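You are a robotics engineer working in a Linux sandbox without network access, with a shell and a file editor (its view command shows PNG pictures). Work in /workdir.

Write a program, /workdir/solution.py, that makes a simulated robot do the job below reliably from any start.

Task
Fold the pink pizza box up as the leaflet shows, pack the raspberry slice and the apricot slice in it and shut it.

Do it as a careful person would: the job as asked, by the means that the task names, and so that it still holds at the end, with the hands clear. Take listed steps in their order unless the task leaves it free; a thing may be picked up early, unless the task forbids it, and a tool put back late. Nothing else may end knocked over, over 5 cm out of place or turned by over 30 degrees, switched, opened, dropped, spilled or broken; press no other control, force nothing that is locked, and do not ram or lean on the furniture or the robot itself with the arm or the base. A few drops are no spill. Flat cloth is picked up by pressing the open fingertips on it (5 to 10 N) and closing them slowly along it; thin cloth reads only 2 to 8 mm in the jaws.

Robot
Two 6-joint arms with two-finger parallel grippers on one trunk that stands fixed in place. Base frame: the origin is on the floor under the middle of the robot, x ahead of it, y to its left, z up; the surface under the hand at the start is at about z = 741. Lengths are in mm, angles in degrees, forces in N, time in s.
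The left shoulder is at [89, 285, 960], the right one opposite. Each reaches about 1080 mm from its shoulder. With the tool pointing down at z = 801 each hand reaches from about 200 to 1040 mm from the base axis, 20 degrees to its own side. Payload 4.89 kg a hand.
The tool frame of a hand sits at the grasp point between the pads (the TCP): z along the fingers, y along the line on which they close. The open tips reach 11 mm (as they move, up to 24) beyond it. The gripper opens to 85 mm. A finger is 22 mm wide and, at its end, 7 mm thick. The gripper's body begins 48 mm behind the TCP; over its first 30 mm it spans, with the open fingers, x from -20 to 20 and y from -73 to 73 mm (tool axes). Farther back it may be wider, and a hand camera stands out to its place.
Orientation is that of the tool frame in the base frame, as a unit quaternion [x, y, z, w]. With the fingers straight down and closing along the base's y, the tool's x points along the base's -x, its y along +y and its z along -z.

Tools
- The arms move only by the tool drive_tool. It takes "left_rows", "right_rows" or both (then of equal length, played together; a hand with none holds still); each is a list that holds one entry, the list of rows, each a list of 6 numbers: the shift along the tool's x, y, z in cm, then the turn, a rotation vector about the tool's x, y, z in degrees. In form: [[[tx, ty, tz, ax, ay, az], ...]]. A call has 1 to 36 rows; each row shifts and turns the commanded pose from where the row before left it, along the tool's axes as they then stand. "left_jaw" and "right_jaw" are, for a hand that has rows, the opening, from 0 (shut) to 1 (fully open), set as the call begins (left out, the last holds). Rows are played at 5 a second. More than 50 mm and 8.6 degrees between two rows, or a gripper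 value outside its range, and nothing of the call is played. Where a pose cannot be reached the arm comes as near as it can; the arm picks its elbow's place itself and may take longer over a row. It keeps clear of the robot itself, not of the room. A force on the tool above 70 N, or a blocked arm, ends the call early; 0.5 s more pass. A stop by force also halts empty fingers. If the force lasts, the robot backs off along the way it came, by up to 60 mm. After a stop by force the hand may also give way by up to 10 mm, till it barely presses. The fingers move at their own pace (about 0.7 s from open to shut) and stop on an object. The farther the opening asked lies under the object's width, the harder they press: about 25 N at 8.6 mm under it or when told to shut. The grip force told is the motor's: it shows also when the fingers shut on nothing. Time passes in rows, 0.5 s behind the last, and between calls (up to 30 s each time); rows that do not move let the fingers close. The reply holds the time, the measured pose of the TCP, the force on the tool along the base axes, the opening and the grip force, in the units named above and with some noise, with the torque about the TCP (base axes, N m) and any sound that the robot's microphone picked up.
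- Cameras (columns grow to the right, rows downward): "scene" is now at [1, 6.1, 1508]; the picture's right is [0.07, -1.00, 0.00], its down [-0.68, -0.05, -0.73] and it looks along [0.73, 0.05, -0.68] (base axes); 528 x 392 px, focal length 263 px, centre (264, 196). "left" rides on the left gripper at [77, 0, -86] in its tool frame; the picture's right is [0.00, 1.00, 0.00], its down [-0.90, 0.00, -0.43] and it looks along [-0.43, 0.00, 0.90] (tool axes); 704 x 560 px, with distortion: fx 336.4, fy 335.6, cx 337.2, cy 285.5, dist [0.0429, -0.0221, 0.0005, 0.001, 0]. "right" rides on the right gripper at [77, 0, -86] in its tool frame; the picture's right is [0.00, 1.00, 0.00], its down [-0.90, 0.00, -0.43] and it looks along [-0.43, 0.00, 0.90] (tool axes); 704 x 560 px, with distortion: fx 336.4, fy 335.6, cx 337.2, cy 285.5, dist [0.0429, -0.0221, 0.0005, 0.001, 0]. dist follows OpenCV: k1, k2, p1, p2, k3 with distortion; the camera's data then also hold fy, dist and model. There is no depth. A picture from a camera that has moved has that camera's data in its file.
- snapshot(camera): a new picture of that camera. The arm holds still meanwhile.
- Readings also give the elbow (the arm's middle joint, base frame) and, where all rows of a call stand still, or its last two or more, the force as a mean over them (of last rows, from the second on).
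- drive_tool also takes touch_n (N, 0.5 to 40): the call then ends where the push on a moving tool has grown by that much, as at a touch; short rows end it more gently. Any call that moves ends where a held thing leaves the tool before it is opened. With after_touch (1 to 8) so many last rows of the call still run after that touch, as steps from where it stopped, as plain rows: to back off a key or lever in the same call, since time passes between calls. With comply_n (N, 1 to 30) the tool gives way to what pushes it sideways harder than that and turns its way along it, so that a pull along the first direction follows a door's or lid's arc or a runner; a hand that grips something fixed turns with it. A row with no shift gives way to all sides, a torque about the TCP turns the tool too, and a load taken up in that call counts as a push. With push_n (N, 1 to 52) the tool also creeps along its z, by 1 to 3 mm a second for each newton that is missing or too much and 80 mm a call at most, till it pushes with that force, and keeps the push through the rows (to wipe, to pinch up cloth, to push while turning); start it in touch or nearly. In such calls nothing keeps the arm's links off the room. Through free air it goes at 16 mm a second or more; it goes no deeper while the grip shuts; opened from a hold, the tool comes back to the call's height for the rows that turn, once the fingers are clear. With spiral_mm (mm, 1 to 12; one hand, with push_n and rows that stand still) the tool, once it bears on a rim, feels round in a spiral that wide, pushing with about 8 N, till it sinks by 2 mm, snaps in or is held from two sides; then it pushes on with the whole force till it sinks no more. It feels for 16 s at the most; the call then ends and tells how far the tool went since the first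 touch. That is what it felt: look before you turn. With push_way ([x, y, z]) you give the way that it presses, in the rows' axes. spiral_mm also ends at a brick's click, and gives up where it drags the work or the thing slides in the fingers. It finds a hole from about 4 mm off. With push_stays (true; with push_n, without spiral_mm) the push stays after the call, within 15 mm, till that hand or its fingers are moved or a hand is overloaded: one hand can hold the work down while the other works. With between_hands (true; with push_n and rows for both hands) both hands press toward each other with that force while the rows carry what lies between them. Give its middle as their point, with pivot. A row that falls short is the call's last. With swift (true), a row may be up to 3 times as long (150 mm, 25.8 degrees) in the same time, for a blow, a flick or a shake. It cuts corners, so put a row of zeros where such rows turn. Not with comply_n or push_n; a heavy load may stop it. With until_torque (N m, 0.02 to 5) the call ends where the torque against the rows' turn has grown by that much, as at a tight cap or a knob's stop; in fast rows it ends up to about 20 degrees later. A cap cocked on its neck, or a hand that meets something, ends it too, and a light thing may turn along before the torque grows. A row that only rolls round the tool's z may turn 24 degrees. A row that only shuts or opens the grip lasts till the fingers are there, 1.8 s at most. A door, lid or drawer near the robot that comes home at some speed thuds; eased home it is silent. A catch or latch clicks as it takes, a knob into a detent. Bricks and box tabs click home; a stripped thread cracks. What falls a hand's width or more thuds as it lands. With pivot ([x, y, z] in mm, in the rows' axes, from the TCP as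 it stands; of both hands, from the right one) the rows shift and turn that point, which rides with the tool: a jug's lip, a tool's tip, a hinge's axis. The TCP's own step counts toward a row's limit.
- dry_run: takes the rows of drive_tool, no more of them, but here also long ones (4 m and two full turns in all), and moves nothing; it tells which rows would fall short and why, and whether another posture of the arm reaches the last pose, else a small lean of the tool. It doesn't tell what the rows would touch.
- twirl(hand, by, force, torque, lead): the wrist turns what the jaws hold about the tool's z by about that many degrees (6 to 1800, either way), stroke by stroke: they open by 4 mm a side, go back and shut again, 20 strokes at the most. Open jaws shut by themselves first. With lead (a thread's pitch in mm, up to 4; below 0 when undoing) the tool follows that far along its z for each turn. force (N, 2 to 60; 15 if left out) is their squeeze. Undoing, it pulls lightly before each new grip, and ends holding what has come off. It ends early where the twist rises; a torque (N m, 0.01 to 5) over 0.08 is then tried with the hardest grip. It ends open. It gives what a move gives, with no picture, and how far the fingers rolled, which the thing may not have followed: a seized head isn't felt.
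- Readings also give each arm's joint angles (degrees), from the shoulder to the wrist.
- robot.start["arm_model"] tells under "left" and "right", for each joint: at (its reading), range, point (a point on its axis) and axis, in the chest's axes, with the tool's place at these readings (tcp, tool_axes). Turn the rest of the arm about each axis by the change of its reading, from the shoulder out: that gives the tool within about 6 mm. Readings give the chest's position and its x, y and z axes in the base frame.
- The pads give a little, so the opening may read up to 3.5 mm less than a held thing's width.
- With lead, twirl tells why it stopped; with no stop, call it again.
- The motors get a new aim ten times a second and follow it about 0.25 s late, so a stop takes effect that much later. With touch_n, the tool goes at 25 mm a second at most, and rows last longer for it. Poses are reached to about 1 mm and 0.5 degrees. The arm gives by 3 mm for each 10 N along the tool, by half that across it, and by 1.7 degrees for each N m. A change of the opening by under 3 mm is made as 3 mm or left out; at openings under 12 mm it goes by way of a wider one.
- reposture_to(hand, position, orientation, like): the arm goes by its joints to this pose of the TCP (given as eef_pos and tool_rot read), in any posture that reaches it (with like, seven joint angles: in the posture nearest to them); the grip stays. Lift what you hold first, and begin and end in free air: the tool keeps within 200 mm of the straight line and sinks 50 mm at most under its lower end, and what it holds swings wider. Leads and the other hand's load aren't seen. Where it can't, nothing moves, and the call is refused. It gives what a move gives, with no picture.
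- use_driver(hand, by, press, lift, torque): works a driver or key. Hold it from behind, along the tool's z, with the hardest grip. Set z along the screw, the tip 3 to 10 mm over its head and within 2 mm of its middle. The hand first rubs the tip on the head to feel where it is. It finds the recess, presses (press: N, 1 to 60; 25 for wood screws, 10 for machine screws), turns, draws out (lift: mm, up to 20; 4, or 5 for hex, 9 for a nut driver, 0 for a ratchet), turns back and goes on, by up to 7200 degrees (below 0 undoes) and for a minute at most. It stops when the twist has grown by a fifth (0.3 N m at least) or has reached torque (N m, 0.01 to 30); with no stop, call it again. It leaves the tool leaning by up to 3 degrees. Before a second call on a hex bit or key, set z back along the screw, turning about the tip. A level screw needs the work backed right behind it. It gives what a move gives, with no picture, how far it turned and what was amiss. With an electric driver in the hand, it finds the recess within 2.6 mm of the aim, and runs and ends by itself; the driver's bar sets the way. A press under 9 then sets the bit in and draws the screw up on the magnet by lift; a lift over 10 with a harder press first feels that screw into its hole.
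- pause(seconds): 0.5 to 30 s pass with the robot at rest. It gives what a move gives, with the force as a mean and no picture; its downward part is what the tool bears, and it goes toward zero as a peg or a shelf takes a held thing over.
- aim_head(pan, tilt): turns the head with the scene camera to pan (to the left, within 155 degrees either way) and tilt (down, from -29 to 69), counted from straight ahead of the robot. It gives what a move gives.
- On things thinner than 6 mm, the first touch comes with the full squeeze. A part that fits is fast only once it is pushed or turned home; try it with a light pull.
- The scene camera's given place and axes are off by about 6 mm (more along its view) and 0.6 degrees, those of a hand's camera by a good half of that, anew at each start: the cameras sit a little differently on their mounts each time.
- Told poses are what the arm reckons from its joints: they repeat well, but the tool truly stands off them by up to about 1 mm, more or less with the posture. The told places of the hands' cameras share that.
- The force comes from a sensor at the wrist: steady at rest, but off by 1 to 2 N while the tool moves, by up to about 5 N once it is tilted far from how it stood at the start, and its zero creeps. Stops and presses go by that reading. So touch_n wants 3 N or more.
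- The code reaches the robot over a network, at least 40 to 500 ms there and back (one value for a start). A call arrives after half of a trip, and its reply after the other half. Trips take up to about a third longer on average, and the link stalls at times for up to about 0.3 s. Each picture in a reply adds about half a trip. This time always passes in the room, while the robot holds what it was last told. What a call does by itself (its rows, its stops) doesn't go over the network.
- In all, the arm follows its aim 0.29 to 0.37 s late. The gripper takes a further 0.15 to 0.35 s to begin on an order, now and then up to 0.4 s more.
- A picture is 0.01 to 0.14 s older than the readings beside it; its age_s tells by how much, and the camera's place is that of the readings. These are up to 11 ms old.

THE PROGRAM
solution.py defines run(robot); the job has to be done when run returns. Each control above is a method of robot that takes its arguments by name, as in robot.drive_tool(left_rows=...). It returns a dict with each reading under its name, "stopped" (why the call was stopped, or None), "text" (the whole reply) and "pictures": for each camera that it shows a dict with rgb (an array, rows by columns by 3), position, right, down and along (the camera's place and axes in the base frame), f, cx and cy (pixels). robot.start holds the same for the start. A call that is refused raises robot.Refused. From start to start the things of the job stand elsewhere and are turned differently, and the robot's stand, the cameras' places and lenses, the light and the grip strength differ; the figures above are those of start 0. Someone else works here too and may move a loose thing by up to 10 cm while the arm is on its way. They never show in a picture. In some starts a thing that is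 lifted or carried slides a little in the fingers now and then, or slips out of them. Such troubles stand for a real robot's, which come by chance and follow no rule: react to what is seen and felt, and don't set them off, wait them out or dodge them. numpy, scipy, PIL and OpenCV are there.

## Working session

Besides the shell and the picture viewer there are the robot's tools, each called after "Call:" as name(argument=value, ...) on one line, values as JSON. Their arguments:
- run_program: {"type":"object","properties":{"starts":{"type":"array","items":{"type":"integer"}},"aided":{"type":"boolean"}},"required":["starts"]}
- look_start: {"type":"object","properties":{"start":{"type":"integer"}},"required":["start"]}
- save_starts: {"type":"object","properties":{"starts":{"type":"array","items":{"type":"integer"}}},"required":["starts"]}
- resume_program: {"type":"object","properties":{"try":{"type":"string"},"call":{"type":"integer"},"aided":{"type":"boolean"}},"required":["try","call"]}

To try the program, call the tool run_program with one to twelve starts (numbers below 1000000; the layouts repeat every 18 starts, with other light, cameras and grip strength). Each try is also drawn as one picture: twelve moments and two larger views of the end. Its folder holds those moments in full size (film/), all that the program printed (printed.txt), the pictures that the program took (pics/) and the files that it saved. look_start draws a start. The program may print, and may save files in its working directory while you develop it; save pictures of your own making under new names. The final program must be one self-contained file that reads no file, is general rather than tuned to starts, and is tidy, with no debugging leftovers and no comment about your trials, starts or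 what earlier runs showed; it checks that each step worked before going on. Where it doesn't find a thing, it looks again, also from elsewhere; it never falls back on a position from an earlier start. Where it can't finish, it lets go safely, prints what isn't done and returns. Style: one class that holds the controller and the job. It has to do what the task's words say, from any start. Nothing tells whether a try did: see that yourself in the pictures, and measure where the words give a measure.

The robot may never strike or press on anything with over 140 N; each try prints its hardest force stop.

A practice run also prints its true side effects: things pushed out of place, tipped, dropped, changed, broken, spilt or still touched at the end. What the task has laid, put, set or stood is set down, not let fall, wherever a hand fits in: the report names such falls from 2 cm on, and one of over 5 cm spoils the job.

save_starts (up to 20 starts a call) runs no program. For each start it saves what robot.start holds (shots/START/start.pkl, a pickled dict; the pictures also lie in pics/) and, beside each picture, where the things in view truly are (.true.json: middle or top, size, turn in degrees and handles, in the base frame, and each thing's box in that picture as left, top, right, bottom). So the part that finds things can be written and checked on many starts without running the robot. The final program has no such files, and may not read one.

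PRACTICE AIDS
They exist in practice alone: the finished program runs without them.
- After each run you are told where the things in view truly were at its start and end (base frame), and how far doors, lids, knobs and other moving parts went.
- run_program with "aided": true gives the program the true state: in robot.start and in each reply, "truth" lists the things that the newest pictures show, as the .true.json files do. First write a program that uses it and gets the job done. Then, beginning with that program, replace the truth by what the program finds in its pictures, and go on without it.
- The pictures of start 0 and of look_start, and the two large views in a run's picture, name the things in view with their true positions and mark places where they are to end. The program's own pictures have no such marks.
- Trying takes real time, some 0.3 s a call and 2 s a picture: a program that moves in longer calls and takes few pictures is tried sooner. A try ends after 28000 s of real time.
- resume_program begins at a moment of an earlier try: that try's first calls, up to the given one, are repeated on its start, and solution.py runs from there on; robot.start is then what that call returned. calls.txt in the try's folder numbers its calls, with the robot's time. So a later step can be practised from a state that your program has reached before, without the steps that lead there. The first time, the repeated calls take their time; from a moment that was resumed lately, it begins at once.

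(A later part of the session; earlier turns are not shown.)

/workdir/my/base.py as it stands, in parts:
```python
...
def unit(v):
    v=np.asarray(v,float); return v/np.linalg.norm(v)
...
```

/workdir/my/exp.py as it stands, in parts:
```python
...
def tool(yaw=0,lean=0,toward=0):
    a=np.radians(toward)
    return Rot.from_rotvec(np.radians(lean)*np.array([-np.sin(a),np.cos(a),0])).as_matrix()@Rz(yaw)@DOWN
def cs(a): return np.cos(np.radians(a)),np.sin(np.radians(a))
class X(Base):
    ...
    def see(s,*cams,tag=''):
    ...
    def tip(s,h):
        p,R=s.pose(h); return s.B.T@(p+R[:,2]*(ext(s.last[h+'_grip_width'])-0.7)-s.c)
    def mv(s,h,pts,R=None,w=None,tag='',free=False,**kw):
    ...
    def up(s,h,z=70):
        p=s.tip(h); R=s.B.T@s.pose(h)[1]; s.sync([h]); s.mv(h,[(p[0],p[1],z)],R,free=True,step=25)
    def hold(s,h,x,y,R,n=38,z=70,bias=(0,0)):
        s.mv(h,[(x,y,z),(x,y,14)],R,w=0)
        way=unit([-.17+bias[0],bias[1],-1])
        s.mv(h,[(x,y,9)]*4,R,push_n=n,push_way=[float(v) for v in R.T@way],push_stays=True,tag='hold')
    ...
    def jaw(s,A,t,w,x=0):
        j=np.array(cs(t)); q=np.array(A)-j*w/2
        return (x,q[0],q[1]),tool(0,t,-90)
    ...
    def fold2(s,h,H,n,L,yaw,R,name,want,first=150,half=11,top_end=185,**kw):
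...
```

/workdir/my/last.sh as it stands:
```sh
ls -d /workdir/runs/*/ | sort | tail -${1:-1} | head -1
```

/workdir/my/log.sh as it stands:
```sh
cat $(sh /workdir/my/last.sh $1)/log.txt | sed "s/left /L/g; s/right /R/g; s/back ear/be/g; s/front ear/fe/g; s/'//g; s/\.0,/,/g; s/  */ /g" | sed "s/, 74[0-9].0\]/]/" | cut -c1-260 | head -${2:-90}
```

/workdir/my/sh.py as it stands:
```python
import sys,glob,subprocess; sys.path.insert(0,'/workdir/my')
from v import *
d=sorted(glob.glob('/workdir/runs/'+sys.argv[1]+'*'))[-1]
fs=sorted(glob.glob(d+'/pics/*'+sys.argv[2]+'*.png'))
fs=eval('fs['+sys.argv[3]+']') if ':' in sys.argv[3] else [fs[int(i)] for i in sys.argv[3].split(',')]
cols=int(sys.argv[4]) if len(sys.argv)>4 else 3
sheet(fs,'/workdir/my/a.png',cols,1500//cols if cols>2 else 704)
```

View /workdir/my/a.png

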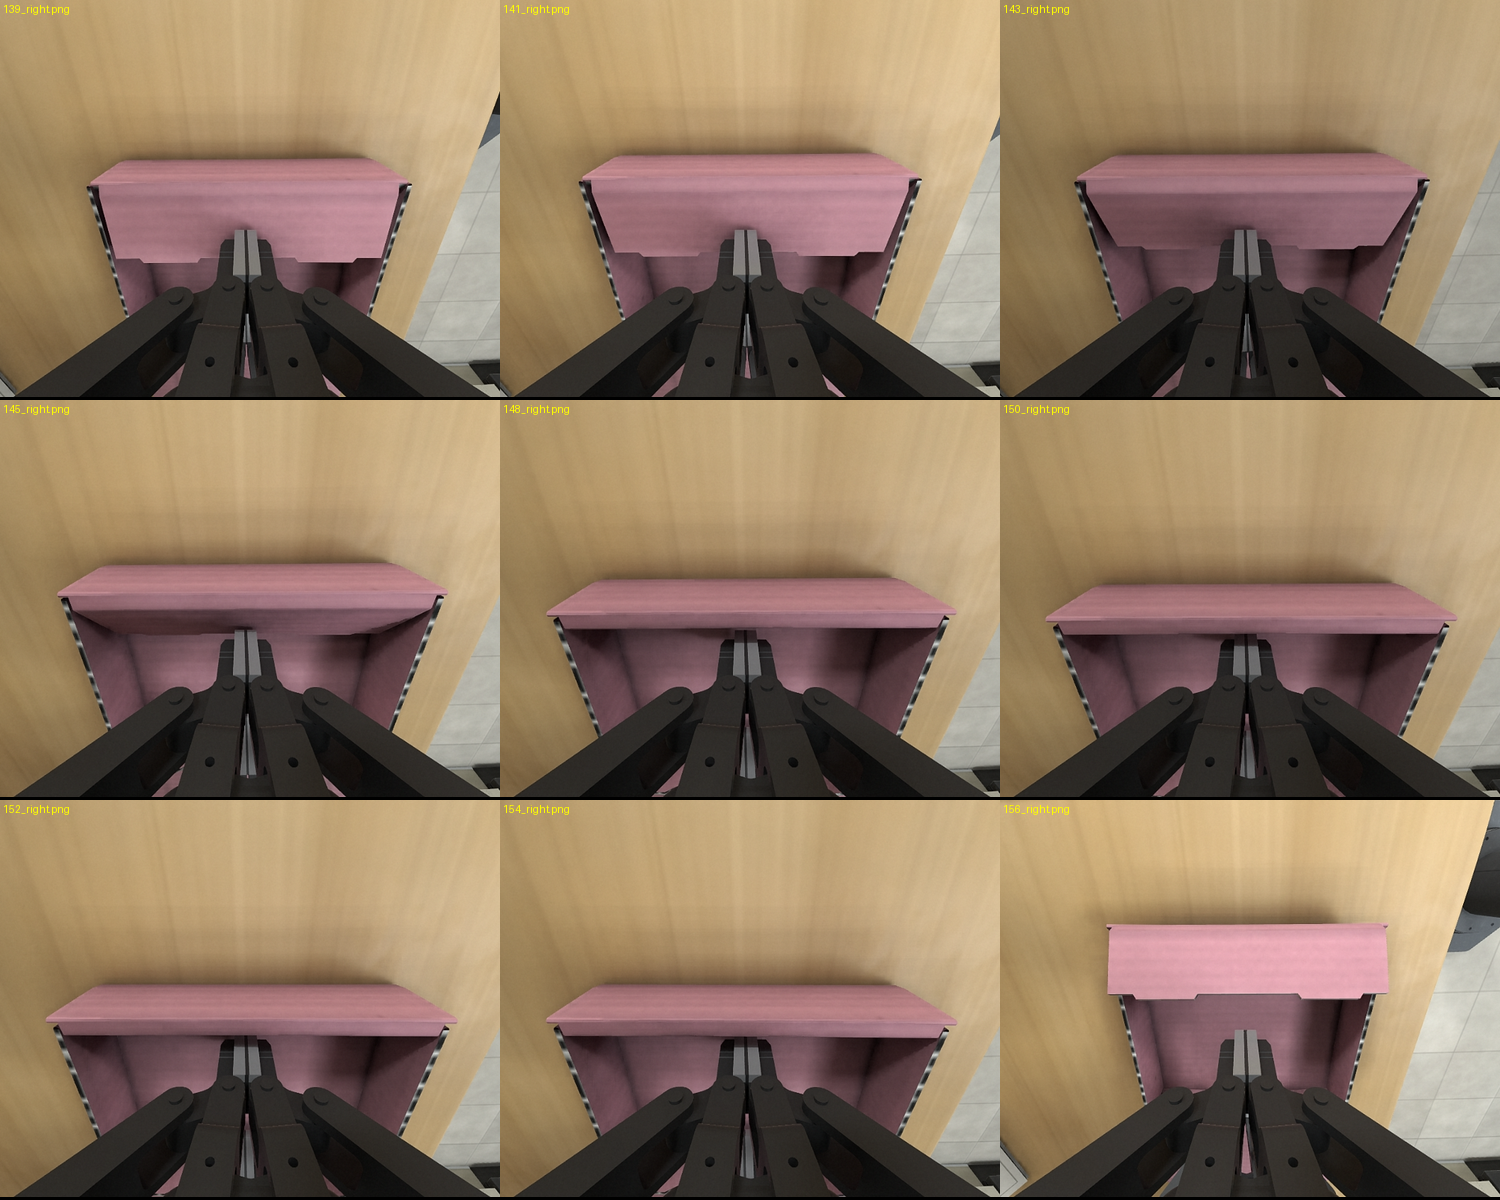

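```bash
cd /workdir
cat my/base.py my/exp.py > solution.py; cat >> solution.py <<'EOF'
def run(robot):
    s=X(robot); s.z=742.8; s.see(); h='right'
    def outer(y,z,t,w): return s.jaw(np.array([y,z])+w*np.array(cs(t)),t,w)
    s.mv(h,[((0,-60,100),tool(90)),((0,-80,100),tool(0,25,-90))],w=0)
    s.mv(h,[outer(-118,80,25,85)]*3+[outer(-118,25,25,85),outer(-100,16,25,85)],w=85,step=20); s.see('right')
    s.mv(h,[outer(-85,20,25,85),outer(-75,24,25,85)]+[outer(-66,25,25,85)]*3,step=5,tag='up'); s.see('right')
    s.mv(h,[outer(-66,25,25,52)]*4,w=52,tag='w52'); s.see('right')
    for b,t in ((0,25),(15,20),(30,15),(45,10),(60,5),(72,0),(82,0)):
        c,n=cs(b); A=np.array([-63+32*c+1.4*n,41.4-32*n+1.4*c]); w=(A[0]+67.5)/cs(t)[0]
        s.mv(h,[s.jaw(A,t,w)]*4,w=w,step=4,tag=f'b{b}'); s.see('right')
    s.mv(h,[((0,-66,9),tool())]*6,w=3,tag='shut'); s.see('right')
    s.mv(h,[((0,-66,9),tool())]*6,w=0,tag='shut'); s.see('right')
    s.mv(h,[((0,-66,12),tool(0,8,-90))]*6,tag='tilt',turn=3); s.see('right')
    s.mv(h,[((0,-66,9),tool())]*6,tag='back',turn=3); s.see('right')
    s.mv(h,[(0,-66,9)]*4+[(0,-66,70)],tool(),w=40,step=15,tag='off'); s.see('right')
EOF
```

```text
(no output)
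```

Call:
resume_program(try="018_start1", call=125, aided=true)

```text
start 1: the program ran to its end; ended at 304 s after 33 calls; force stops 0; side effects: bake box is still touched; picture: runs/019_start1/film.png
truly, at the start (base frame, mm): pink pizza box middle [782.0, 185.0, 744.0], turned 5.0 degrees; raspberry slice middle [850.0, -71.0, 763.0], turned 172.0 degrees; pink pizza box inside top [782.0, 187.0, 746.0], turned 5.0 degrees; apricot slice middle [812.0, -152.0, 763.0], turned 9.0 degrees; pink pizza box left back ear middle [674.0, 264.0, 744.0], turned to 0.0 degrees (shut 90.0, open 0.0); pink pizza box left side middle [681.0, 177.0, 744.0], turned to 0.0 degrees (shut 90.0, open 0.0); pastry board middle [807.0, -107.0, 749.0], turned -84.0 degrees; pink pizza box left lid wing middle [676.0, 352.0, 744.0], turned to 0.0 degrees (shut 90.0, open 0.0); pink pizza box left front ear middle [689.0, 87.0, 744.0], turned to -0.0 degrees (shut 90.0, open 0.0); pink pizza box back wall middle [774.0, 274.0, 744.0], turned to -0.0 degrees (shut 90.0, open 0.0); pink pizza box lid middle [767.0, 357.0, 744.0], turned to 0.0 degrees (shut 90.0, open 0.0); pink pizza box front wall middle [790.0, 97.0, 744.0], turned to -0.0 degrees (shut 90.0, open 0.0)
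truly, at the end (base frame, mm): pink pizza box middle [710.0, 170.0, 744.0], turned 4.0 degrees; raspberry slice middle [850.0, -71.0, 763.0], turned 172.0 degrees; pink pizza box inside top [710.0, 172.0, 746.0], turned 4.0 degrees; apricot slice middle [812.0, -152.0, 763.0], turned 9.0 degrees; pink pizza box back wall middle [703.0, 258.0, 745.0], turned to 0.1 degrees (shut 90.0, open 0.0); pink pizza box inner wall middle [715.0, 98.0, 789.0], turned to 50.1 degrees (shut 90.0, open 0.0); pink pizza box right back ear middle [764.0, 241.0, 764.0], turned to 86.3 degrees (shut 90.0, open 0.0); pink pizza box left back ear middle [646.0, 233.0, 764.0], turned to 84.7 degrees (shut 90.0, open 0.0); pink pizza box wall top middle [716.0, 79.0, 779.0], turned to 56.7 degrees (shut 90.0, open 0.0); pink pizza box front wall middle [715.0, 89.0, 760.0], turned to 52.6 degrees (shut 90.0, open 0.0); pink pizza box left front ear middle [657.0, 99.0, 764.0], turned to 86.9 degrees (shut 90.0, open 0.0); pink pizza box right side middle [791.0, 176.0, 764.0], turned to 90.1 degrees (shut 90.0, open 0.0); pink pizza box left side middle [628.0, 164.0, 764.0], turned to 90.0 degrees (shut 90.0, open 0.0); pink pizza box lid middle [698.0, 342.0, 745.0], turned to -0.1 degrees (shut 90.0, open 0.0); pink pizza box right lid wing middle [789.0, 351.0, 745.0], turned to 0.0 degrees (shut 90.0, open 0.0); pink pizza box left lid wing middle [606.0, 338.0, 745.0], turned to 0.0 degrees (shut 90.0, open 0.0)
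truly, parts that move: pink pizza box left back ear turns from 90 (shut) to 0 (open) degrees: 0 at the start, 0 to 84.7 on the way, 84.7 at the end; pink pizza box left side turns from 90 (shut) to 0 (open) degrees: 0 at the start, 0 to 90.3 on the way, 90 at the end; pink pizza box left lid wing turns from 90 (shut) to 0 (open) degrees: 0 at the start, 0 to 0 on the way, 0 at the end; pink pizza box left front ear turns from 90 (shut) to 0 (open) degrees: -0 at the start, -0 to 101.6 on the way, 86.9 at the end; pink pizza box back wall turns from 90 (shut) to 0 (open) degrees: -0 at the start, -0 to 0.1 on the way, 0.1 at the end; pink pizza box lid turns from 90 (shut) to 0 (open) degrees: 0 at the start, -0.1 to 0 on the way, -0.1 at the end; pink pizza box front wall turns from 90 (shut) to 0 (open) degrees: -0 at the start, -0 to 91.4 on the way, 52.6 at the end; pink pizza box right back ear turns from 90 (shut) to 0 (open) degrees: 86.3 at the start, 86.3 to 86.3 on the way, 86.3 at the end
```

```bash
cd /workdir && sh my/log.sh 1 70 | sed 's/Lbe: [0-9.]*, //; s/Rbe: [0-9.]*, //';  python3 my/sh.py 019 right -15,-14,-12,-10,-8,-6,-4,-2,-1 3; tail -3 runs/019*/calls.txt
```

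```text
 T [[710, 168], 4, 0] {front wall: 52.6, inner wall: 33.7, Lside: 90.2, Rside: 90.3, wall top: 56.6}
 T [[710, 168], 4, 0] {front wall: 52.6, inner wall: 33.7, Lside: 90.2, Rside: 90.3, wall top: 56.6}
 T [[710, 168], 4, 0] {front wall: 52.6, inner wall: 33.7, Lfe: 87.1, Lside: 90.2, Rside: 90.3, wall top: 56.6}
up 263.4 Rtip [ 0.3 -30. 43.1] err [ 0.3 -2.4 -0.1] F [-0.4 -6.5 -0.6] w 85.5 0.5
 T [[710, 169], 4, 0] {front wall: 90.6, inner wall: 33.7, Lfe: 90, Lside: 90.1, Rside: 90.2, wall top: 56.6}
w52 265.9 Rtip [ 0.9 -44.7 37.6] err [ 0.8 -2.1 1.4] F [-0. -6.1 2. ] w 53.5 4.1
 T [[710, 169], 4, 0] {front wall: 90.7, inner wall: 33.7, Lfe: 90.4, Lside: 90.1, Rside: 90.1, wall top: 56.6}
b0 268.7 Rtip [ 0.7 -50.3 34.9] err [ 0.6 -0.9 0.5] F [ 1.4 -2.2 1.1] w 41.2 1.6
 T [[710, 170], 4, 0] {front wall: 90.6, inner wall: 34, Lfe: 90, Lside: 90.1, Rside: 90.1, wall top: 57.5}
b15 271.4 Rtip [ 0.9 -51.3 31.3] err [ 0.9 -1.7 3.2] F [-0.3 -5. 5.1] w 39.2 3.2
 T [[710, 170], 4, 0] {front wall: 90.6, inner wall: 35.1, Lfe: 90, Lside: 90.1, Rside: 90.1, wall top: 65.5}
b30 274.0 Rtip [ 1.3 -53.2 25.7] err [ 1.2 -2. 3.5] F [ 1.3 -4.8 5.7] w 34.5 3.3
 T [[710, 170], 4, 0] {front wall: 90.6, inner wall: 39.5, Lfe: 90, Lside: 90.1, Rside: 90.1, wall top: 76.0}
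b45 276.8 Rtip [ 1.2 -55.1 20.9] err [ 1.1 -1.6 3.5] F [-0.4 -6. 6. ] w 30.0 3.0
 T [[710, 170], 4, 0] {front wall: 90.6, inner wall: 43.9, Lfe: 90, Lside: 90.1, Rside: 90.1, wall top: 85.8}
b60 280.1 Rtip [ 1.1 -58.2 16.6] err [ 1. -1.4 3.1] F [-0.2 -4.4 4.1] w 24.0 5.8
 T [[710, 170], 4, 0] {front wall: 90.3, inner wall: 51.9, Lfe: 89.7, Lside: 90.1, Rside: 90.1, wall top: 94.1}
b72 283.2 Rtip [ 1.2 -60. 15.7] err [ 1. -0.6 4.1] F [-1.7 -3.6 5.5] w 20.5 11.6
 T [[710, 170], 4, 0] {front wall: 90, inner wall: 57.7, Lfe: 89.5, Lside: 90.1, Rside: 90.1, wall top: 96.8}
b82 285.8 Rtip [ 1.1 -61.1 15.7] err [0.9 0.9 5.7] F [-0.2 0.2 9.7] w 19.2 25.3
 T [[710, 170], 4, 0] {front wall: 88.3, inner wall: 60.8, Lfe: 89.4, Lside: 90, Rside: 90.1, wall top: 96.3}
shut 288.7 Rtip [ 1.1 -61.5 15.7] err [0.9 4.1 6.8] F [ 0.5 7.6 10.1] w 18.8 24.3
 T [[710, 170], 4, 0] {front wall: 88.3, inner wall: 63.5, Lfe: 89.4, Lside: 90, Rside: 90.1, wall top: 94.5}
shut 291.8 Rtip [ 1. -61.6 16. ] err [0.8 3.9 7.2] F [0.2 6.9 9.7] w 18.8 23.3
 T [[710, 170], 4, 0] {front wall: 88.3, inner wall: 65.3, Lfe: 89.4, Lside: 90, Rside: 90.1, wall top: 93.2}
tilt 295.9 Rtip [ 1. -63.3 15.9] err [0.7 2.6 4.1] F [1.2 3.6 5. ] w 15.5 27.0
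 T [[710, 170], 4, 0] {front wall: 88.2, inner wall: 86.2, Lfe: 89.4, Lside: 90, Rside: 90.1, wall top: 80.0}
back 299.2 Rtip [ 0.7 -63.7 16.5] err [0.6 1.8 7.8] F [-0.9 1.5 12.5] w 15.2 27.1
 T [[710, 170], 4, 0] {front wall: 88.3, inner wall: 88.5, Lfe: 89.4, Lside: 90, Rside: 90.1, wall top: 78.7}
off 302.7 Rtip [ 0.6 -65.9 70.8] err [0.6 0.1 0.8] F [-0.6 0.3 0.5] w 40.0 0.0
 T [[710, 170], 4, 0] {front wall: 52.6, inner wall: 50.1, Lfe: 86.9, Lside: 90, Rside: 90.1, wall top: 56.7}
156 299.6 s snapshot
157 302.7 s drive_tool
158 303.1 s snapshot
```

View /workdir/my/a.png

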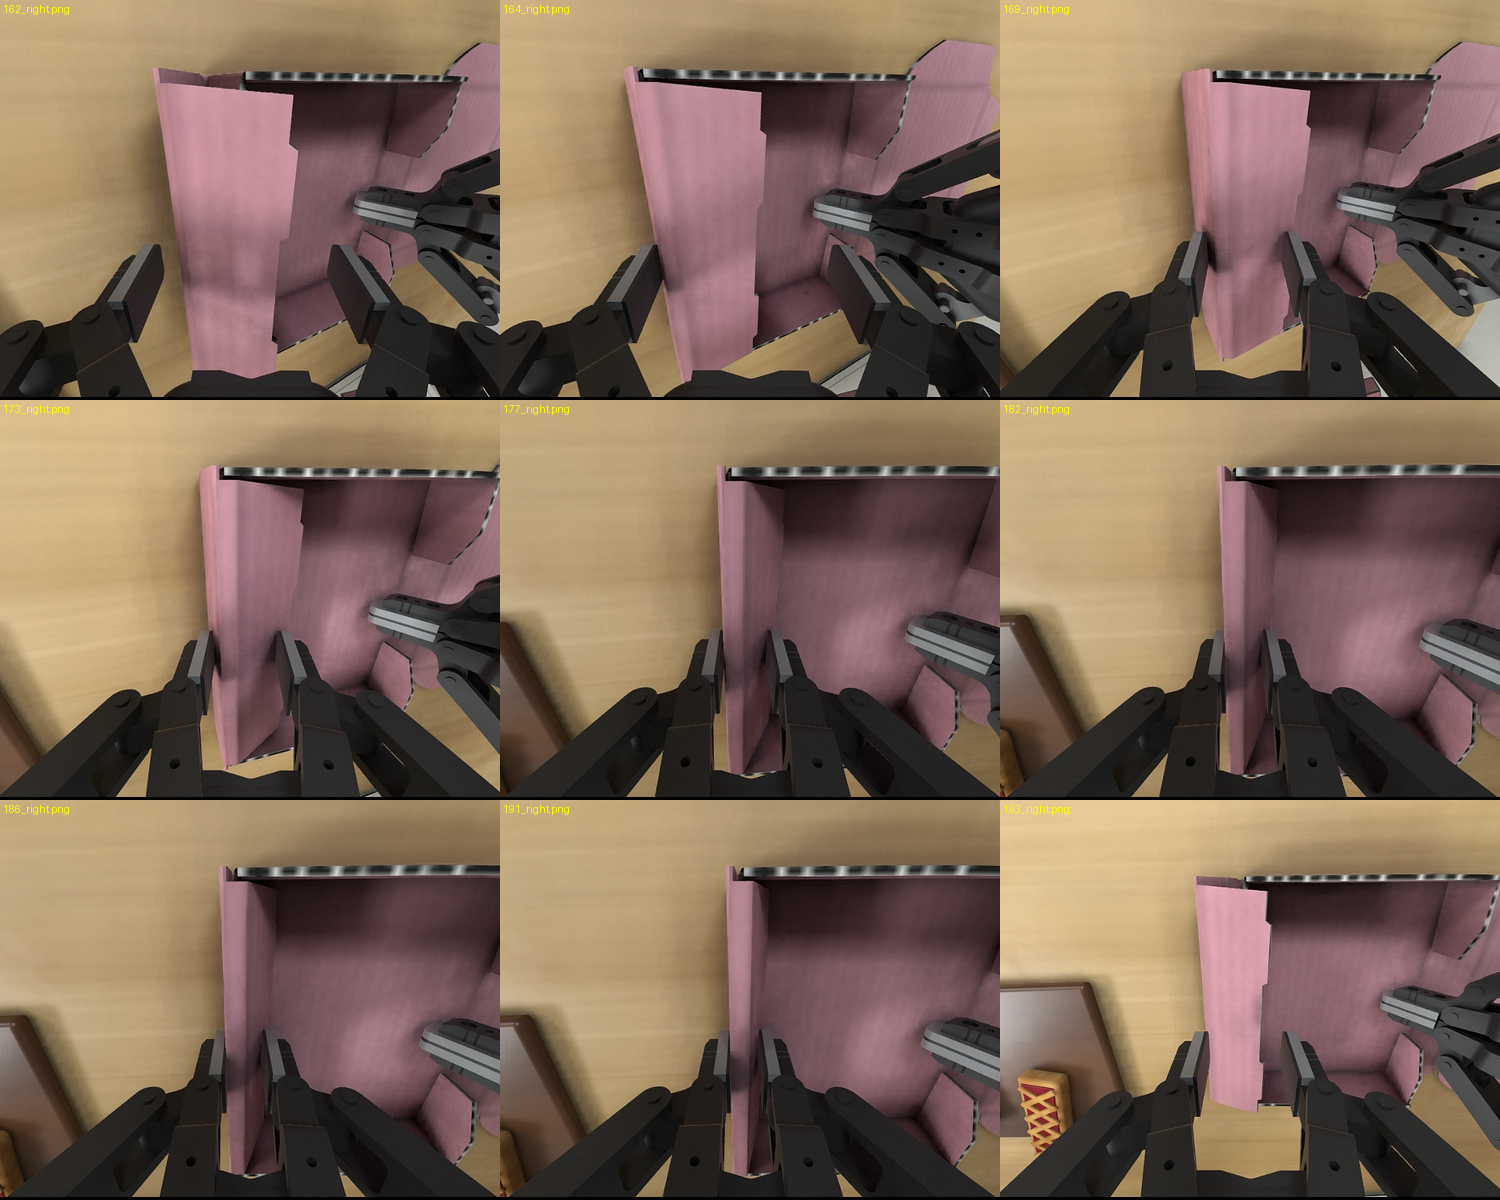

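```bash
cd /workdir && cat >> my/exp.py <<'EOF'
    def pinch(s,h='right'):
        def outer(y,z,t,w): return s.jaw(np.array([y,z])+w*np.array(cs(t)),t,w)
        s.mv(h,[outer(-118,80,25,85)]*3+[outer(-118,25,25,85),outer(-100,16,25,85)],w=85,step=20)
        s.mv(h,[outer(-85,20,25,85),outer(-75,24,25,85)]+[outer(-66,24,25,85)]*3,step=5,tag='up')
        for b,t in ((10,22),(30,15),(48,8),(62,0)):
            c,n=cs(b); A=np.array([-63+35*c+1.4*n,41.4-35*n+1.4*c-2]); w=(A[0]+67.5)/cs(t)[0]
            s.mv(h,[s.jaw(A,t,w)]*4,w=w,step=4,tag=f'b{b}'); s.see('right')
        z=s.tip(h)[2]
        s.mv(h,[((0,-60,z),tool())]*6,w=0,tag='shut'); s.see('right')
        for dz in (2,4,6,8,4,0,-2):
            y=-70.4+s.last[h+'_grip_width']/2+1
            s.mv(h,[((0,y,z+dz),tool())]*5,tag=f'dz{dz}'); s.see('right')
        s.mv(h,[(0,-66,z)]*4+[(0,-66,70)],tool(),w=40,step=15,tag='off'); s.see('right')
EOF
cat my/base.py my/exp.py > solution.py; cat >> solution.py <<'EOF'
def run(robot):
    s=X(robot); s.z=742.8; s.see(); h='right'
    s.pinch()
EOF
```

```text
(no output)
```

Call:
resume_program(try="019_start1", call=158, aided=true)

```text
start 1: the program ran to its end; ended at 349 s after 30 calls; force stops 0; side effects: bake box is still touched; picture: runs/020_start1/film.png
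truly, at the start (base frame, mm): pink pizza box middle [782.0, 185.0, 744.0], turned 5.0 degrees; raspberry slice middle [850.0, -71.0, 763.0], turned 172.0 degrees; pink pizza box inside top [782.0, 187.0, 746.0], turned 5.0 degrees; apricot slice middle [812.0, -152.0, 763.0], turned 9.0 degrees; pink pizza box left back ear middle [674.0, 264.0, 744.0], turned to 0.0 degrees (shut 90.0, open 0.0); pink pizza box left side middle [681.0, 177.0, 744.0], turned to 0.0 degrees (shut 90.0, open 0.0); pastry board middle [807.0, -107.0, 749.0], turned -84.0 degrees; pink pizza box left lid wing middle [676.0, 352.0, 744.0], turned to 0.0 degrees (shut 90.0, open 0.0); pink pizza box left front ear middle [689.0, 87.0, 744.0], turned to -0.0 degrees (shut 90.0, open 0.0); pink pizza box back wall middle [774.0, 274.0, 744.0], turned to -0.0 degrees (shut 90.0, open 0.0); pink pizza box lid middle [767.0, 357.0, 744.0], turned to 0.0 degrees (shut 90.0, open 0.0); pink pizza box front wall middle [790.0, 97.0, 744.0], turned to -0.0 degrees (shut 90.0, open 0.0)
truly, at the end (base frame, mm): pink pizza box middle [710.0, 173.0, 744.0], turned 4.0 degrees; raspberry slice middle [850.0, -71.0, 763.0], turned 172.0 degrees; pink pizza box inside top [710.0, 174.0, 746.0], turned 4.0 degrees; apricot slice middle [812.0, -152.0, 763.0], turned 9.0 degrees; pink pizza box back wall middle [703.0, 261.0, 744.0], turned to 0.0 degrees (shut 90.0, open 0.0); pink pizza box wall top middle [715.0, 107.0, 784.0], turned to 75.6 degrees (shut 90.0, open 0.0); pink pizza box right back ear middle [764.0, 244.0, 764.0], turned to 86.3 degrees (shut 90.0, open 0.0); pink pizza box left back ear middle [646.0, 236.0, 764.0], turned to 84.7 degrees (shut 90.0, open 0.0); pink pizza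 box inner wall middle [714.0, 111.0, 766.0], turned to 103.0 degrees (shut 90.0, open 0.0); pink pizza box front wall middle [715.0, 104.0, 764.0], turned to 89.5 degrees (shut 90.0, open 0.0); pink pizza box right front ear middle [772.0, 111.0, 764.0], turned to 89.5 degrees (shut 90.0, open 0.0); pink pizza box left front ear middle [657.0, 103.0, 764.0], turned to 89.5 degrees (shut 90.0, open 0.0); pink pizza box right side middle [791.0, 179.0, 764.0], turned to 89.5 degrees (shut 90.0, open 0.0); pink pizza box left side middle [628.0, 167.0, 764.0], turned to 89.6 degrees (shut 90.0, open 0.0); pink pizza box lid middle [697.0, 344.0, 745.0], turned to -0.0 degrees (shut 90.0, open 0.0); pink pizza box right lid wing middle [788.0, 354.0, 745.0], turned to 0.0 degrees (shut 90.0, open 0.0)
truly, parts that move: pink pizza box left back ear turns from 90 (shut) to 0 (open) degrees: 0 at the start, 0 to 84.7 on the way, 84.7 at the end; pink pizza box left side turns from 90 (shut) to 0 (open) degrees: 0 at the start, 0 to 90.2 on the way, 89.6 at the end; pink pizza box left lid wing turns from 90 (shut) to 0 (open) degrees: 0 at the start, 0 to 0 on the way, 0 at the end; pink pizza box left front ear turns from 90 (shut) to 0 (open) degrees: -0 at the start, -0 to 90.8 on the way, 89.5 at the end; pink pizza box back wall turns from 90 (shut) to 0 (open) degrees: -0 at the start, -0 to 1.7 on the way, 0 at the end; pink pizza box lid turns from 90 (shut) to 0 (open) degrees: 0 at the start, -0.1 to 0 on the way, -0 at the end; pink pizza box front wall turns from 90 (shut) to 0 (open) degrees: -0 at the start, -0 to 90.7 on the way, 89.5 at the end; pink pizza box right back ear turns from 90 (shut) to 0 (open) degrees: 86.3 at the start, 86.3 to 86.3 on the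 way, 86.3 at the end
```

```bash
cd /workdir && sh my/log.sh 1 70 | sed 's/Lbe: [0-9.]*, //; s/Rbe: [0-9.]*, //; s/Lside.*Rside: [0-9.]*,//';  tail -3 runs/020*/calls.txt
```

```text
 T [[710, 170], 4, 0] {front wall: 52.6, inner wall: 50.1, Lfe: 86.9,  wall top: 56.7}
 T [[710, 170], 4, 0] {front wall: 52.6, inner wall: 50.1, Lfe: 86.9,  wall top: 56.7}
up 311.3 Rtip [ 0.4 -30.2 42.5] err [ 0.4 -2.5 0.4] F [-1.1 -9.1 1. ] w 85.5 0.7
b10 314.4 Rtip [ 0.2 -48. 27.8] err [ 0.2 -0. 0.9] F [ 1.2 -1.3 2.6] w 43.2 0.9
 T [[710, 174], 5, 0] {front wall: 86, inner wall: 50.1, Lfe: 89.2,  wall top: 58.7}
b30 317.3 Rtip [ 0.1 -51.8 20.2] err [ 0.2 -1.9 1.6] F [-0.9 -5.8 5.9] w 38.5 3.9
 T [[710, 173], 5, 0] {front wall: 90.6, inner wall: 55.3, Lfe: 90,  wall top: 66.2}
b48 320.1 Rtip [ 0.2 -54.9 14.9] err [ 0.3 -1.7 2.5] F [-1.1 -6.3 6.3] w 30.5 3.9
 T [[710, 173], 5, 0] {front wall: 90.6, inner wall: 64.6, Lfe: 90,  wall top: 74.8}
b62 322.7 Rtip [ 0.3 -58.5 11.8] err [ 0.3 -1.9 2.6] F [-0.5 -8. 6.8] w 22.5 5.9
 T [[710, 173], 5, 0] {front wall: 90.6, inner wall: 73.8, Lfe: 90,  wall top: 81.8}
shut 325.7 Rtip [ 0.3 -61.8 11.9] err [ 0.2 -1.8 0.3] F [ 0.5 -7.6 2.1] w 17.2 23.0
 T [[710, 173], 5, 0] {front wall: 90, inner wall: 89.3, Lfe: 89.6,  wall top: 76.5}
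dz2 328.4 Rtip [ 0.4 -62.9 11.7] err [ 0.4 -2. -1.8] F [ 1.6 -7. -1.6] w 14.5 16.0
 T [[710, 173], 5, 0] {front wall: 90, inner wall: 99, Lfe: 89.6,  wall top: 71.5}
dz4 331.1 Rtip [ 0.2 -65.4 12.7] err [ 0.2 -2.9 -2.8] F [ 1.4 -8. -3.2] w 9.2 22.2
 T [[710, 174], 5, 0] {front wall: 90.3, inner wall: 109.7, Lfe: 89.7,  wall top: 70.5}
dz6 334.0 Rtip [ -0.1 -66.1 14.2] err [-0. -1. -3.3] F [ 1.5 -3.3 -4.1] w 9.2 22.4
 T [[710, 173], 4, 1] {back wall: 1, front wall: 89.9, inner wall: 109.5, Lfe: 89.5,  wall top: 70.6}
dz8 336.8 Rtip [ 0.3 -65.4 15.7] err [ 0.4 -0.3 -3.8] F [ 2. -0.5 -5.3] w 9.5 22.3
 T [[710, 173], 4, 2] {back wall: 1.7, front wall: 89.9, inner wall: 109.6, Lfe: 89.5,  wall top: 70.5}
dz4 339.6 Rtip [ 0.1 -65.7 13.6] err [ 0.1 -0.8 -1.9] F [ 1.3 -4.4 -3.1] w 9.2 22.2
 T [[710, 173], 4, 1] {back wall: 0.7, front wall: 89.9, inner wall: 108.9, Lfe: 89.5,  wall top: 71.3}
dz0 342.4 Rtip [ 0.4 -65.8 12. ] err [ 0.4 -0.8 0.5] F [-3.3 -6.6 0.6] w 9.2 22.3
 T [[710, 173], 4, 0] {front wall: 90.4, inner wall: 108.6, Lfe: 89.8,  wall top: 71.6}
dz-2 345.1 Rtip [ 0.5 -65.8 11.9] err [ 0.5 -0.8 2.4] F [-1. -6.5 3.3] w 9.2 22.1
 T [[710, 173], 4, 0] {front wall: 90.4, inner wall: 108.3, Lfe: 89.8,  wall top: 71.9}
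off 348.4 Rtip [ 0.8 -65.3 69.9] err [ 0.7 0.7 -0.2] F [-0.3 0.7 0.7] w 40.5 0.1
 T [[710, 173], 4, 0] {front wall: 89.5, inner wall: 103.1, Lfe: 89.5,  wall top: 75.5}
186 345.5 s snapshot
187 348.4 s drive_tool
188 348.8 s snapshot
```

```bash
cd /workdir
cat my/base.py my/exp.py > solution.py; cat >> solution.py <<'EOF'
def run(robot):
    s=X(robot); s.z=742.8; s.see(); h='right'
    HR=tool(90,30,-90); HL=tool(-90,30,90); D=tool(); J=tool(-90)
    s.mv(h,[(0,-64,60)]*3+[(0,-64,48)],D,w=0)
    for z in (40,36,32,50):
        s.mv(h,[(0,-64,z)]*4,D,step=3,tag='press'); s.see('right')
    s.up('left',90); s.mv('left',[(-100,200,90)],J)
    s.mv(h,[(0,-30,110)],HR)
    s.hold('right',0,150,HR,z=100)
    s.fold2('left',(-77,190),(-1,0),31.5,-90,D,'left lid wing',85,first=165,d=3,more=4)
    s.fold2('left',(77,190),(1,0),31.5,-90,D,'right lid wing',85,first=165,d=3,more=4)
    s.fold2('left',(0,236.5),(0,1),32,0,J,'lid flap',90,first=170,d=3,more=5,w=60,lean=3.8)
EOF
```

```text
(no output)
```

Call:
resume_program(try="020_start1", call=188, aided=true)

```text
start 1: the program ran to its end; ended at 475 s after 60 calls; force stops 0; side effects: bake box lid is still touched; picture: runs/021_start1/film.png
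truly, at the start (base frame, mm): pink pizza box middle [782.0, 185.0, 744.0], turned 5.0 degrees; raspberry slice middle [850.0, -71.0, 763.0], turned 172.0 degrees; pink pizza box inside top [782.0, 187.0, 746.0], turned 5.0 degrees; apricot slice middle [812.0, -152.0, 763.0], turned 9.0 degrees; pink pizza box left back ear middle [674.0, 264.0, 744.0], turned to 0.0 degrees (shut 90.0, open 0.0); pink pizza box left side middle [681.0, 177.0, 744.0], turned to 0.0 degrees (shut 90.0, open 0.0); pastry board middle [807.0, -107.0, 749.0], turned -84.0 degrees; pink pizza box left lid wing middle [676.0, 352.0, 744.0], turned to 0.0 degrees (shut 90.0, open 0.0); pink pizza box left front ear middle [689.0, 87.0, 744.0], turned to -0.0 degrees (shut 90.0, open 0.0); pink pizza box back wall middle [774.0, 274.0, 744.0], turned to -0.0 degrees (shut 90.0, open 0.0); pink pizza box lid middle [767.0, 357.0, 744.0], turned to 0.0 degrees (shut 90.0, open 0.0); pink pizza box front wall middle [790.0, 97.0, 744.0], turned to -0.0 degrees (shut 90.0, open 0.0)
truly, at the end (base frame, mm): pink pizza box middle [709.0, 172.0, 745.0], turned 4.0 degrees; pink pizza box inside top [709.0, 174.0, 746.0], turned 4.0 degrees; pink pizza box lid middle [696.0, 344.0, 744.0], turned to 0.1 degrees (shut 90.0, open 0.0); pink pizza box back wall middle [703.0, 261.0, 744.0], turned to -0.1 degrees (shut 90.0, open 0.0); pink pizza box lid flap middle [692.0, 407.0, 760.0], turned to 91.9 degrees (shut 90.0, open 0.0); pink pizza box right lid wing middle [773.0, 352.0, 759.0], turned to 89.0 degrees (shut 90.0, open 0.0); pink pizza box left lid wing middle [619.0, 341.0, 759.0], turned to 87.6 degrees (shut 90.0, open 0.0); pink pizza box right back ear middle [763.0, 244.0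, 764.0], turned to 86.2 degrees (shut 90.0, open 0.0); pink pizza box left back ear middle [645.0, 235.0, 764.0], turned to 84.7 degrees (shut 90.0, open 0.0); pink pizza box left side middle [628.0, 166.0, 764.0], turned to 89.5 degrees (shut 90.0, open 0.0); pink pizza box wall top middle [714.0, 106.0, 784.0], turned to 85.1 degrees (shut 90.0, open 0.0); folded green t-shirt middle [797.0, 480.0, 467.0], turned -83.0 degrees; folded blue t-shirt middle [795.0, 483.0, 446.0], turned -85.0 degrees; linen board middle [794.0, 483.0, 432.0], turned -84.0 degrees; box leaflet middle [1093.0, 210.0, 876.0], turned -80.0 degrees; pastry board middle [807.0, -107.0, 749.0], turned -84.0 degrees
truly, parts that move: pink pizza box left back ear turns from 90 (shut) to 0 (open) degrees: 0 at the start, 0 to 84.7 on the way, 84.7 at the end; pink pizza box left side turns from 90 (shut) to 0 (open) degrees: 0 at the start, 0 to 90 on the way, 89.5 at the end; pink pizza box left lid wing turns from 90 (shut) to 0 (open) degrees: 0 at the start, 0 to 160 on the way, 87.6 at the end; pink pizza box left front ear turns from 90 (shut) to 0 (open) degrees: -0 at the start, -0 to 90 on the way, 89.5 at the end; pink pizza box back wall turns from 90 (shut) to 0 (open) degrees: -0 at the start, -0.1 to 1.7 on the way, -0.1 at the end; pink pizza box lid turns from 90 (shut) to 0 (open) degrees: 0 at the start, -0.1 to 0.1 on the way, 0.1 at the end; pink pizza box front wall turns from 90 (shut) to 0 (open) degrees: -0 at the start, -0 to 90.6 on the way, 89.2 at the end; pink pizza box inner wall turns from 90 (shut) to 0 (open) degrees: 50.1 at the start, 50.1 to 109.7 on the way, 93.8 at the end
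```

```bash
cd /workdir && sh my/log.sh 1 70 | sed -E 's/[LR](be|fe|side): [0-9.]*,? ?//g; s/front wall: [0-9.]*, //';  tail -3 runs/021*/calls.txt
```

```text
 T [[710, 173], 4, 0] {inner wall: 103, wall top: 75.6}
 T [[710, 173], 4, 0] {inner wall: 102.9, wall top: 75.7}
press 354.5 Rtip [ -0.3 -63.8 42.4] err [-0.3 0.2 2.4] F [-2.4 -0.1 5.7] w 0.0 17.5 heard: click, click
 T [[710, 172], 4, 0] {inner wall: 97.9, wall top: 81.0}
press 357.2 Rtip [ -0.2 -62.8 42.2] err [-0.2 1.1 6.2] F [-2.9 1.3 12.3] w 0.0 17.0
 T [[710, 172], 4, 0] {inner wall: 97.9, wall top: 81.0}
press 360.0 Rtip [ -0.3 -62.8 41.7] err [-0.3 1.1 9.7] F [-4.7 0.6 19.5] w 0.0 16.6
 T [[710, 172], 4, 0] {inner wall: 93.8, wall top: 85.1}
press 363.6 Rtip [ -0.5 -64.4 49.8] err [-0.4 -0.4 -0.2] F [-0.3 0.9 0. ] w 0.0 19.4
 T [[710, 172], 4, 0] {inner wall: 93.8, wall top: 85.1}
 366.1 Ltip [-2. 43.6 72.4] err [ -2.4 -3. -17.6] F [-0.1 0.3 0.5] w 0.0 21.4
hold 377.4 Rtip [ -0.7 150. 7.7] err [-1. -0.2 -1.5] F [-0.2 -2.7 32.6] w 0.0 17.1
edge 0.9 F [-8.1 2.2 1. ] z 0.6 w 83.5
lift 386.4 Ltip [-58.1 190.8 22.2] err [-3.5 0.7 0.8] F [-13.1 2.4 3.6] w 85.2 8.4
 T [[709, 172], 4, 0] {inner wall: 93.8, Llid wing: 17.1, wall top: 85.1}
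up 399.5 Ltip [-88.8 190.4 24.3] err [-0.3 0.3 0.9] F [-5. -0.2 2.5] w 0.0 17.0
over165 403.4 Ltip [-47.9 190.1 13.8] err [1.5 0. 2.9] F [ 0.6 -2. 4.4] w 0.0 16.8
 T [[709, 172], 4, 0] {inner wall: 93.8, Llid wing: 160, wall top: 85.1}
 T [[709, 172], 4, 0] {inner wall: 93.8, Llid wing: 87.6, wall top: 85.1}
edge -0.8 F [ 4.1 -0.1 -0.5] z 1.0 w 83.2
lift 421.4 Ltip [ 56.4 190.4 23.1] err [3.6 0.4 2. ] F [ 8.5 -0.8 1.1] w 84.5 5.3
 T [[709, 172], 4, 0] {inner wall: 93.8, Llid wing: 87.6, Rlid wing: 17.1, wall top: 85.1}
up 432.9 Ltip [ 90.6 189.7 25. ] err [ 2.1 -0.4 1.6] F [ 4.1 -0.9 1.1] w 0.0 16.9
over165 436.8 Ltip [ 49.2 190.1 12.3] err [-0.2 0. 1.4] F [-2.3 -0.4 3.9] w 0.0 17.1
 T [[709, 172], 4, 0] {inner wall: 93.8, Llid wing: 87.6, Rlid wing: 162.8, wall top: 85.1}
 T [[709, 172], 4, 0] {inner wall: 93.8, Llid wing: 87.6, Rlid wing: 89.1, wall top: 85.1}
edge -1.6 F [ 1. 3.7 -0.4] z 0.7 w 61.2
lift 453.0 Ltip [ 0.9 226.3 23.6] err [1. 4.3 2.4] F [-0.4 11.1 4.5] w 63.2 6.6
 T [[709, 172], 4, 0] {inner wall: 93.8, Llid wing: 87.6, lid flap: 19.1, Rlid wing: 89.1, wall top: 85.1}
up 464.5 Ltip [ 0.9 249.1 24.1] err [1. 1. 0.4] F [-0.3 3.3 1.5] w 0.0 16.7
over170 468.5 Ltip [ 0.7 207.1 10. ] err [ 0.7 -0.9 1.6] F [ 0.2 -2.4 3. ] w 0.0 17.7
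 T [[709, 172], 4, 0] {inner wall: 93.8, Llid wing: 87.6, lid flap: 167.5, Rlid wing: 89, wall top: 85.1}
 T [[709, 172], 4, 0] {inner wall: 93.8, Llid wing: 87.6, lid flap: 91.9, Rlid wing: 89, wall top: 85.1}
246 472.3 s snapshot
247 473.1 s snapshot
248 474.8 s drive_tool
```

```bash
cd /workdir
cat >> my/exp.py <<'EOF'
    def lidpt(s,b,g,r,dz=0):
        q=np.array([69,1.4])+39*np.array(cs(b))+r*np.array(cs(g))+1.4*np.array(cs(g-90))
        return (0,q[0]+11,q[1]+dz)
EOF
cat my/base.py my/exp.py > solution.py; cat >> solution.py <<'EOF'
def run(robot):
    s=X(robot); s.z=742.8; s.see(); h='left'
    HR=tool(90,30,-90); HL=tool(-90,30,90); D=tool(); J=tool(-90)
    s.up('right',130); s.mv('right',[(0,100,120),(0,-58,110),(0,-58,54)],HR)
    s.mv('right',[(0,-58,49)]*4,HR,push_n=22,push_way=[float(v) for v in HR.T@unit([-.17,0,-1])],push_stays=True,tag='hold'); s.see('right')
    L=169
    s.mv(h,[(0,256,60),(0,256,1.5)],J)
    way=[(0,69+L*cs(a)[0]+11-3,1.5+L*cs(a)[1]-18*max(0,a-30)/60) for a in [0,0,1,2,4,7]+list(range(10,91,5))]
    s.mv(h,way+way[-1:]*2,J,step=20,tag='up'); s.see('scene','left')
    for way in ([(90,100,112),(91,110,112),(91,120,112)],[(91,130,112),(91,140,112),(88,150,112)],[(84,158,112),(82,162,112)],[(82,166,112),(82,170,112)],[(86,174,112),(90,176,112)],[(91,180,112)],[(91,180,112,-3)],[(91,180,112,-7)]):
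        way=[s.lidpt(*a) for a in way]
        s.mv(h,way+way[-1:]*3,J,step=8,tag='lid'); s.see('scene','left','right')
    s.mv(h,[s.lidpt(91,180,112,40)],J,step=5,tag='off'); s.see('scene','left','right')
EOF
```

```text
(no output)
```

Call:
resume_program(try="021_start1", call=248, aided=true)

```text
start 1: the program ran to its end; ended at 532 s after 46 calls; force stops 0; side effects: bake box roll is still touched; picture: runs/022_start1/film.png
truly, at the start (base frame, mm): pink pizza box middle [782.0, 185.0, 744.0], turned 5.0 degrees; raspberry slice middle [850.0, -71.0, 763.0], turned 172.0 degrees; pink pizza box inside top [782.0, 187.0, 746.0], turned 5.0 degrees; apricot slice middle [812.0, -152.0, 763.0], turned 9.0 degrees; pink pizza box left back ear middle [674.0, 264.0, 744.0], turned to 0.0 degrees (shut 90.0, open 0.0); pink pizza box left side middle [681.0, 177.0, 744.0], turned to 0.0 degrees (shut 90.0, open 0.0); pastry board middle [807.0, -107.0, 749.0], turned -84.0 degrees; pink pizza box left lid wing middle [676.0, 352.0, 744.0], turned to 0.0 degrees (shut 90.0, open 0.0); pink pizza box left front ear middle [689.0, 87.0, 744.0], turned to -0.0 degrees (shut 90.0, open 0.0); pink pizza box back wall middle [774.0, 274.0, 744.0], turned to -0.0 degrees (shut 90.0, open 0.0); pink pizza box lid middle [767.0, 357.0, 744.0], turned to 0.0 degrees (shut 90.0, open 0.0); pink pizza box front wall middle [790.0, 97.0, 744.0], turned to -0.0 degrees (shut 90.0, open 0.0)
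truly, at the end (base frame, mm): pink pizza box middle [709.0, 170.0, 745.0], turned 4.0 degrees; pink pizza box inside top [709.0, 172.0, 746.0], turned 4.0 degrees; apricot slice middle [812.0, -152.0, 763.0], turned 9.0 degrees; pink pizza box wall top middle [714.0, 105.0, 784.0], turned to 85.3 degrees (shut 90.0, open 0.0); pink pizza box front wall middle [714.0, 101.0, 764.0], turned to 89.7 degrees (shut 90.0, open 0.0); pink pizza box inner wall middle [714.0, 108.0, 765.0], turned to 93.7 degrees (shut 90.0, open 0.0); pink pizza box right side middle [790.0, 176.0, 764.0], turned to 89.5 degrees (shut 90.0, open 0.0); pink pizza box left side middle [627.0, 164.0, 764.0], turned to 89.5 degrees (shut 90.0, open 0.0); pink pizza box right back ear middle [763.0, 242.0, 764.0], turned to 86.2 degrees (shut 90.0, open 0.0); pink pizza box left back ear middle [644.0, 233.0, 764.0], turned to 84.7 degrees (shut 90.0, open 0.0); pink pizza box back wall middle [702.0, 259.0, 746.0], turned to 5.8 degrees (shut 90.0, open 0.0); pink pizza box lid middle [696.0, 334.0, 779.0], turned to 22.2 degrees (shut 90.0, open 0.0); pink pizza box right lid wing middle [774.0, 336.0, 793.0], turned to 89.0 degrees (shut 90.0, open 0.0); pink pizza box left lid wing middle [619.0, 324.0, 793.0], turned to 87.6 degrees (shut 90.0, open 0.0); pastry board middle [807.0, -107.0, 749.0], turned -84.0 degrees; box leaflet middle [1093.0, 210.0, 876.0], turned -80.0 degrees
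truly, parts that move: pink pizza box left back ear turns from 90 (shut) to 0 (open) degrees: 0 at the start, 0 to 84.7 on the way, 84.7 at the end; pink pizza box left side turns from 90 (shut) to 0 (open) degrees: 0 at the start, 0 to 89.6 on the way, 89.5 at the end; pink pizza box left lid wing turns from 90 (shut) to 0 (open) degrees: 0 at the start, 0 to 160 on the way, 87.6 at the end; pink pizza box left front ear turns from 90 (shut) to 0 (open) degrees: -0 at the start, -0 to 89.5 on the way, 89.5 at the end; pink pizza box back wall turns from 90 (shut) to 0 (open) degrees: -0 at the start, -0.1 to 5.8 on the way, 5.8 at the end; pink pizza box lid turns from 90 (shut) to 0 (open) degrees: 0 at the start, 0 to 22.2 on the way, 22.2 at the end; pink pizza box front wall turns from 90 (shut) to 0 (open) degrees: -0 at the start, -0 to 89.7 on the way, 89.7 at the end; pink pizza box wall top turns from 90 (shut) to 0 (open) degrees: 75.5 at the start, 75.5 to 85.3 on the way, 85.3 at the end
```

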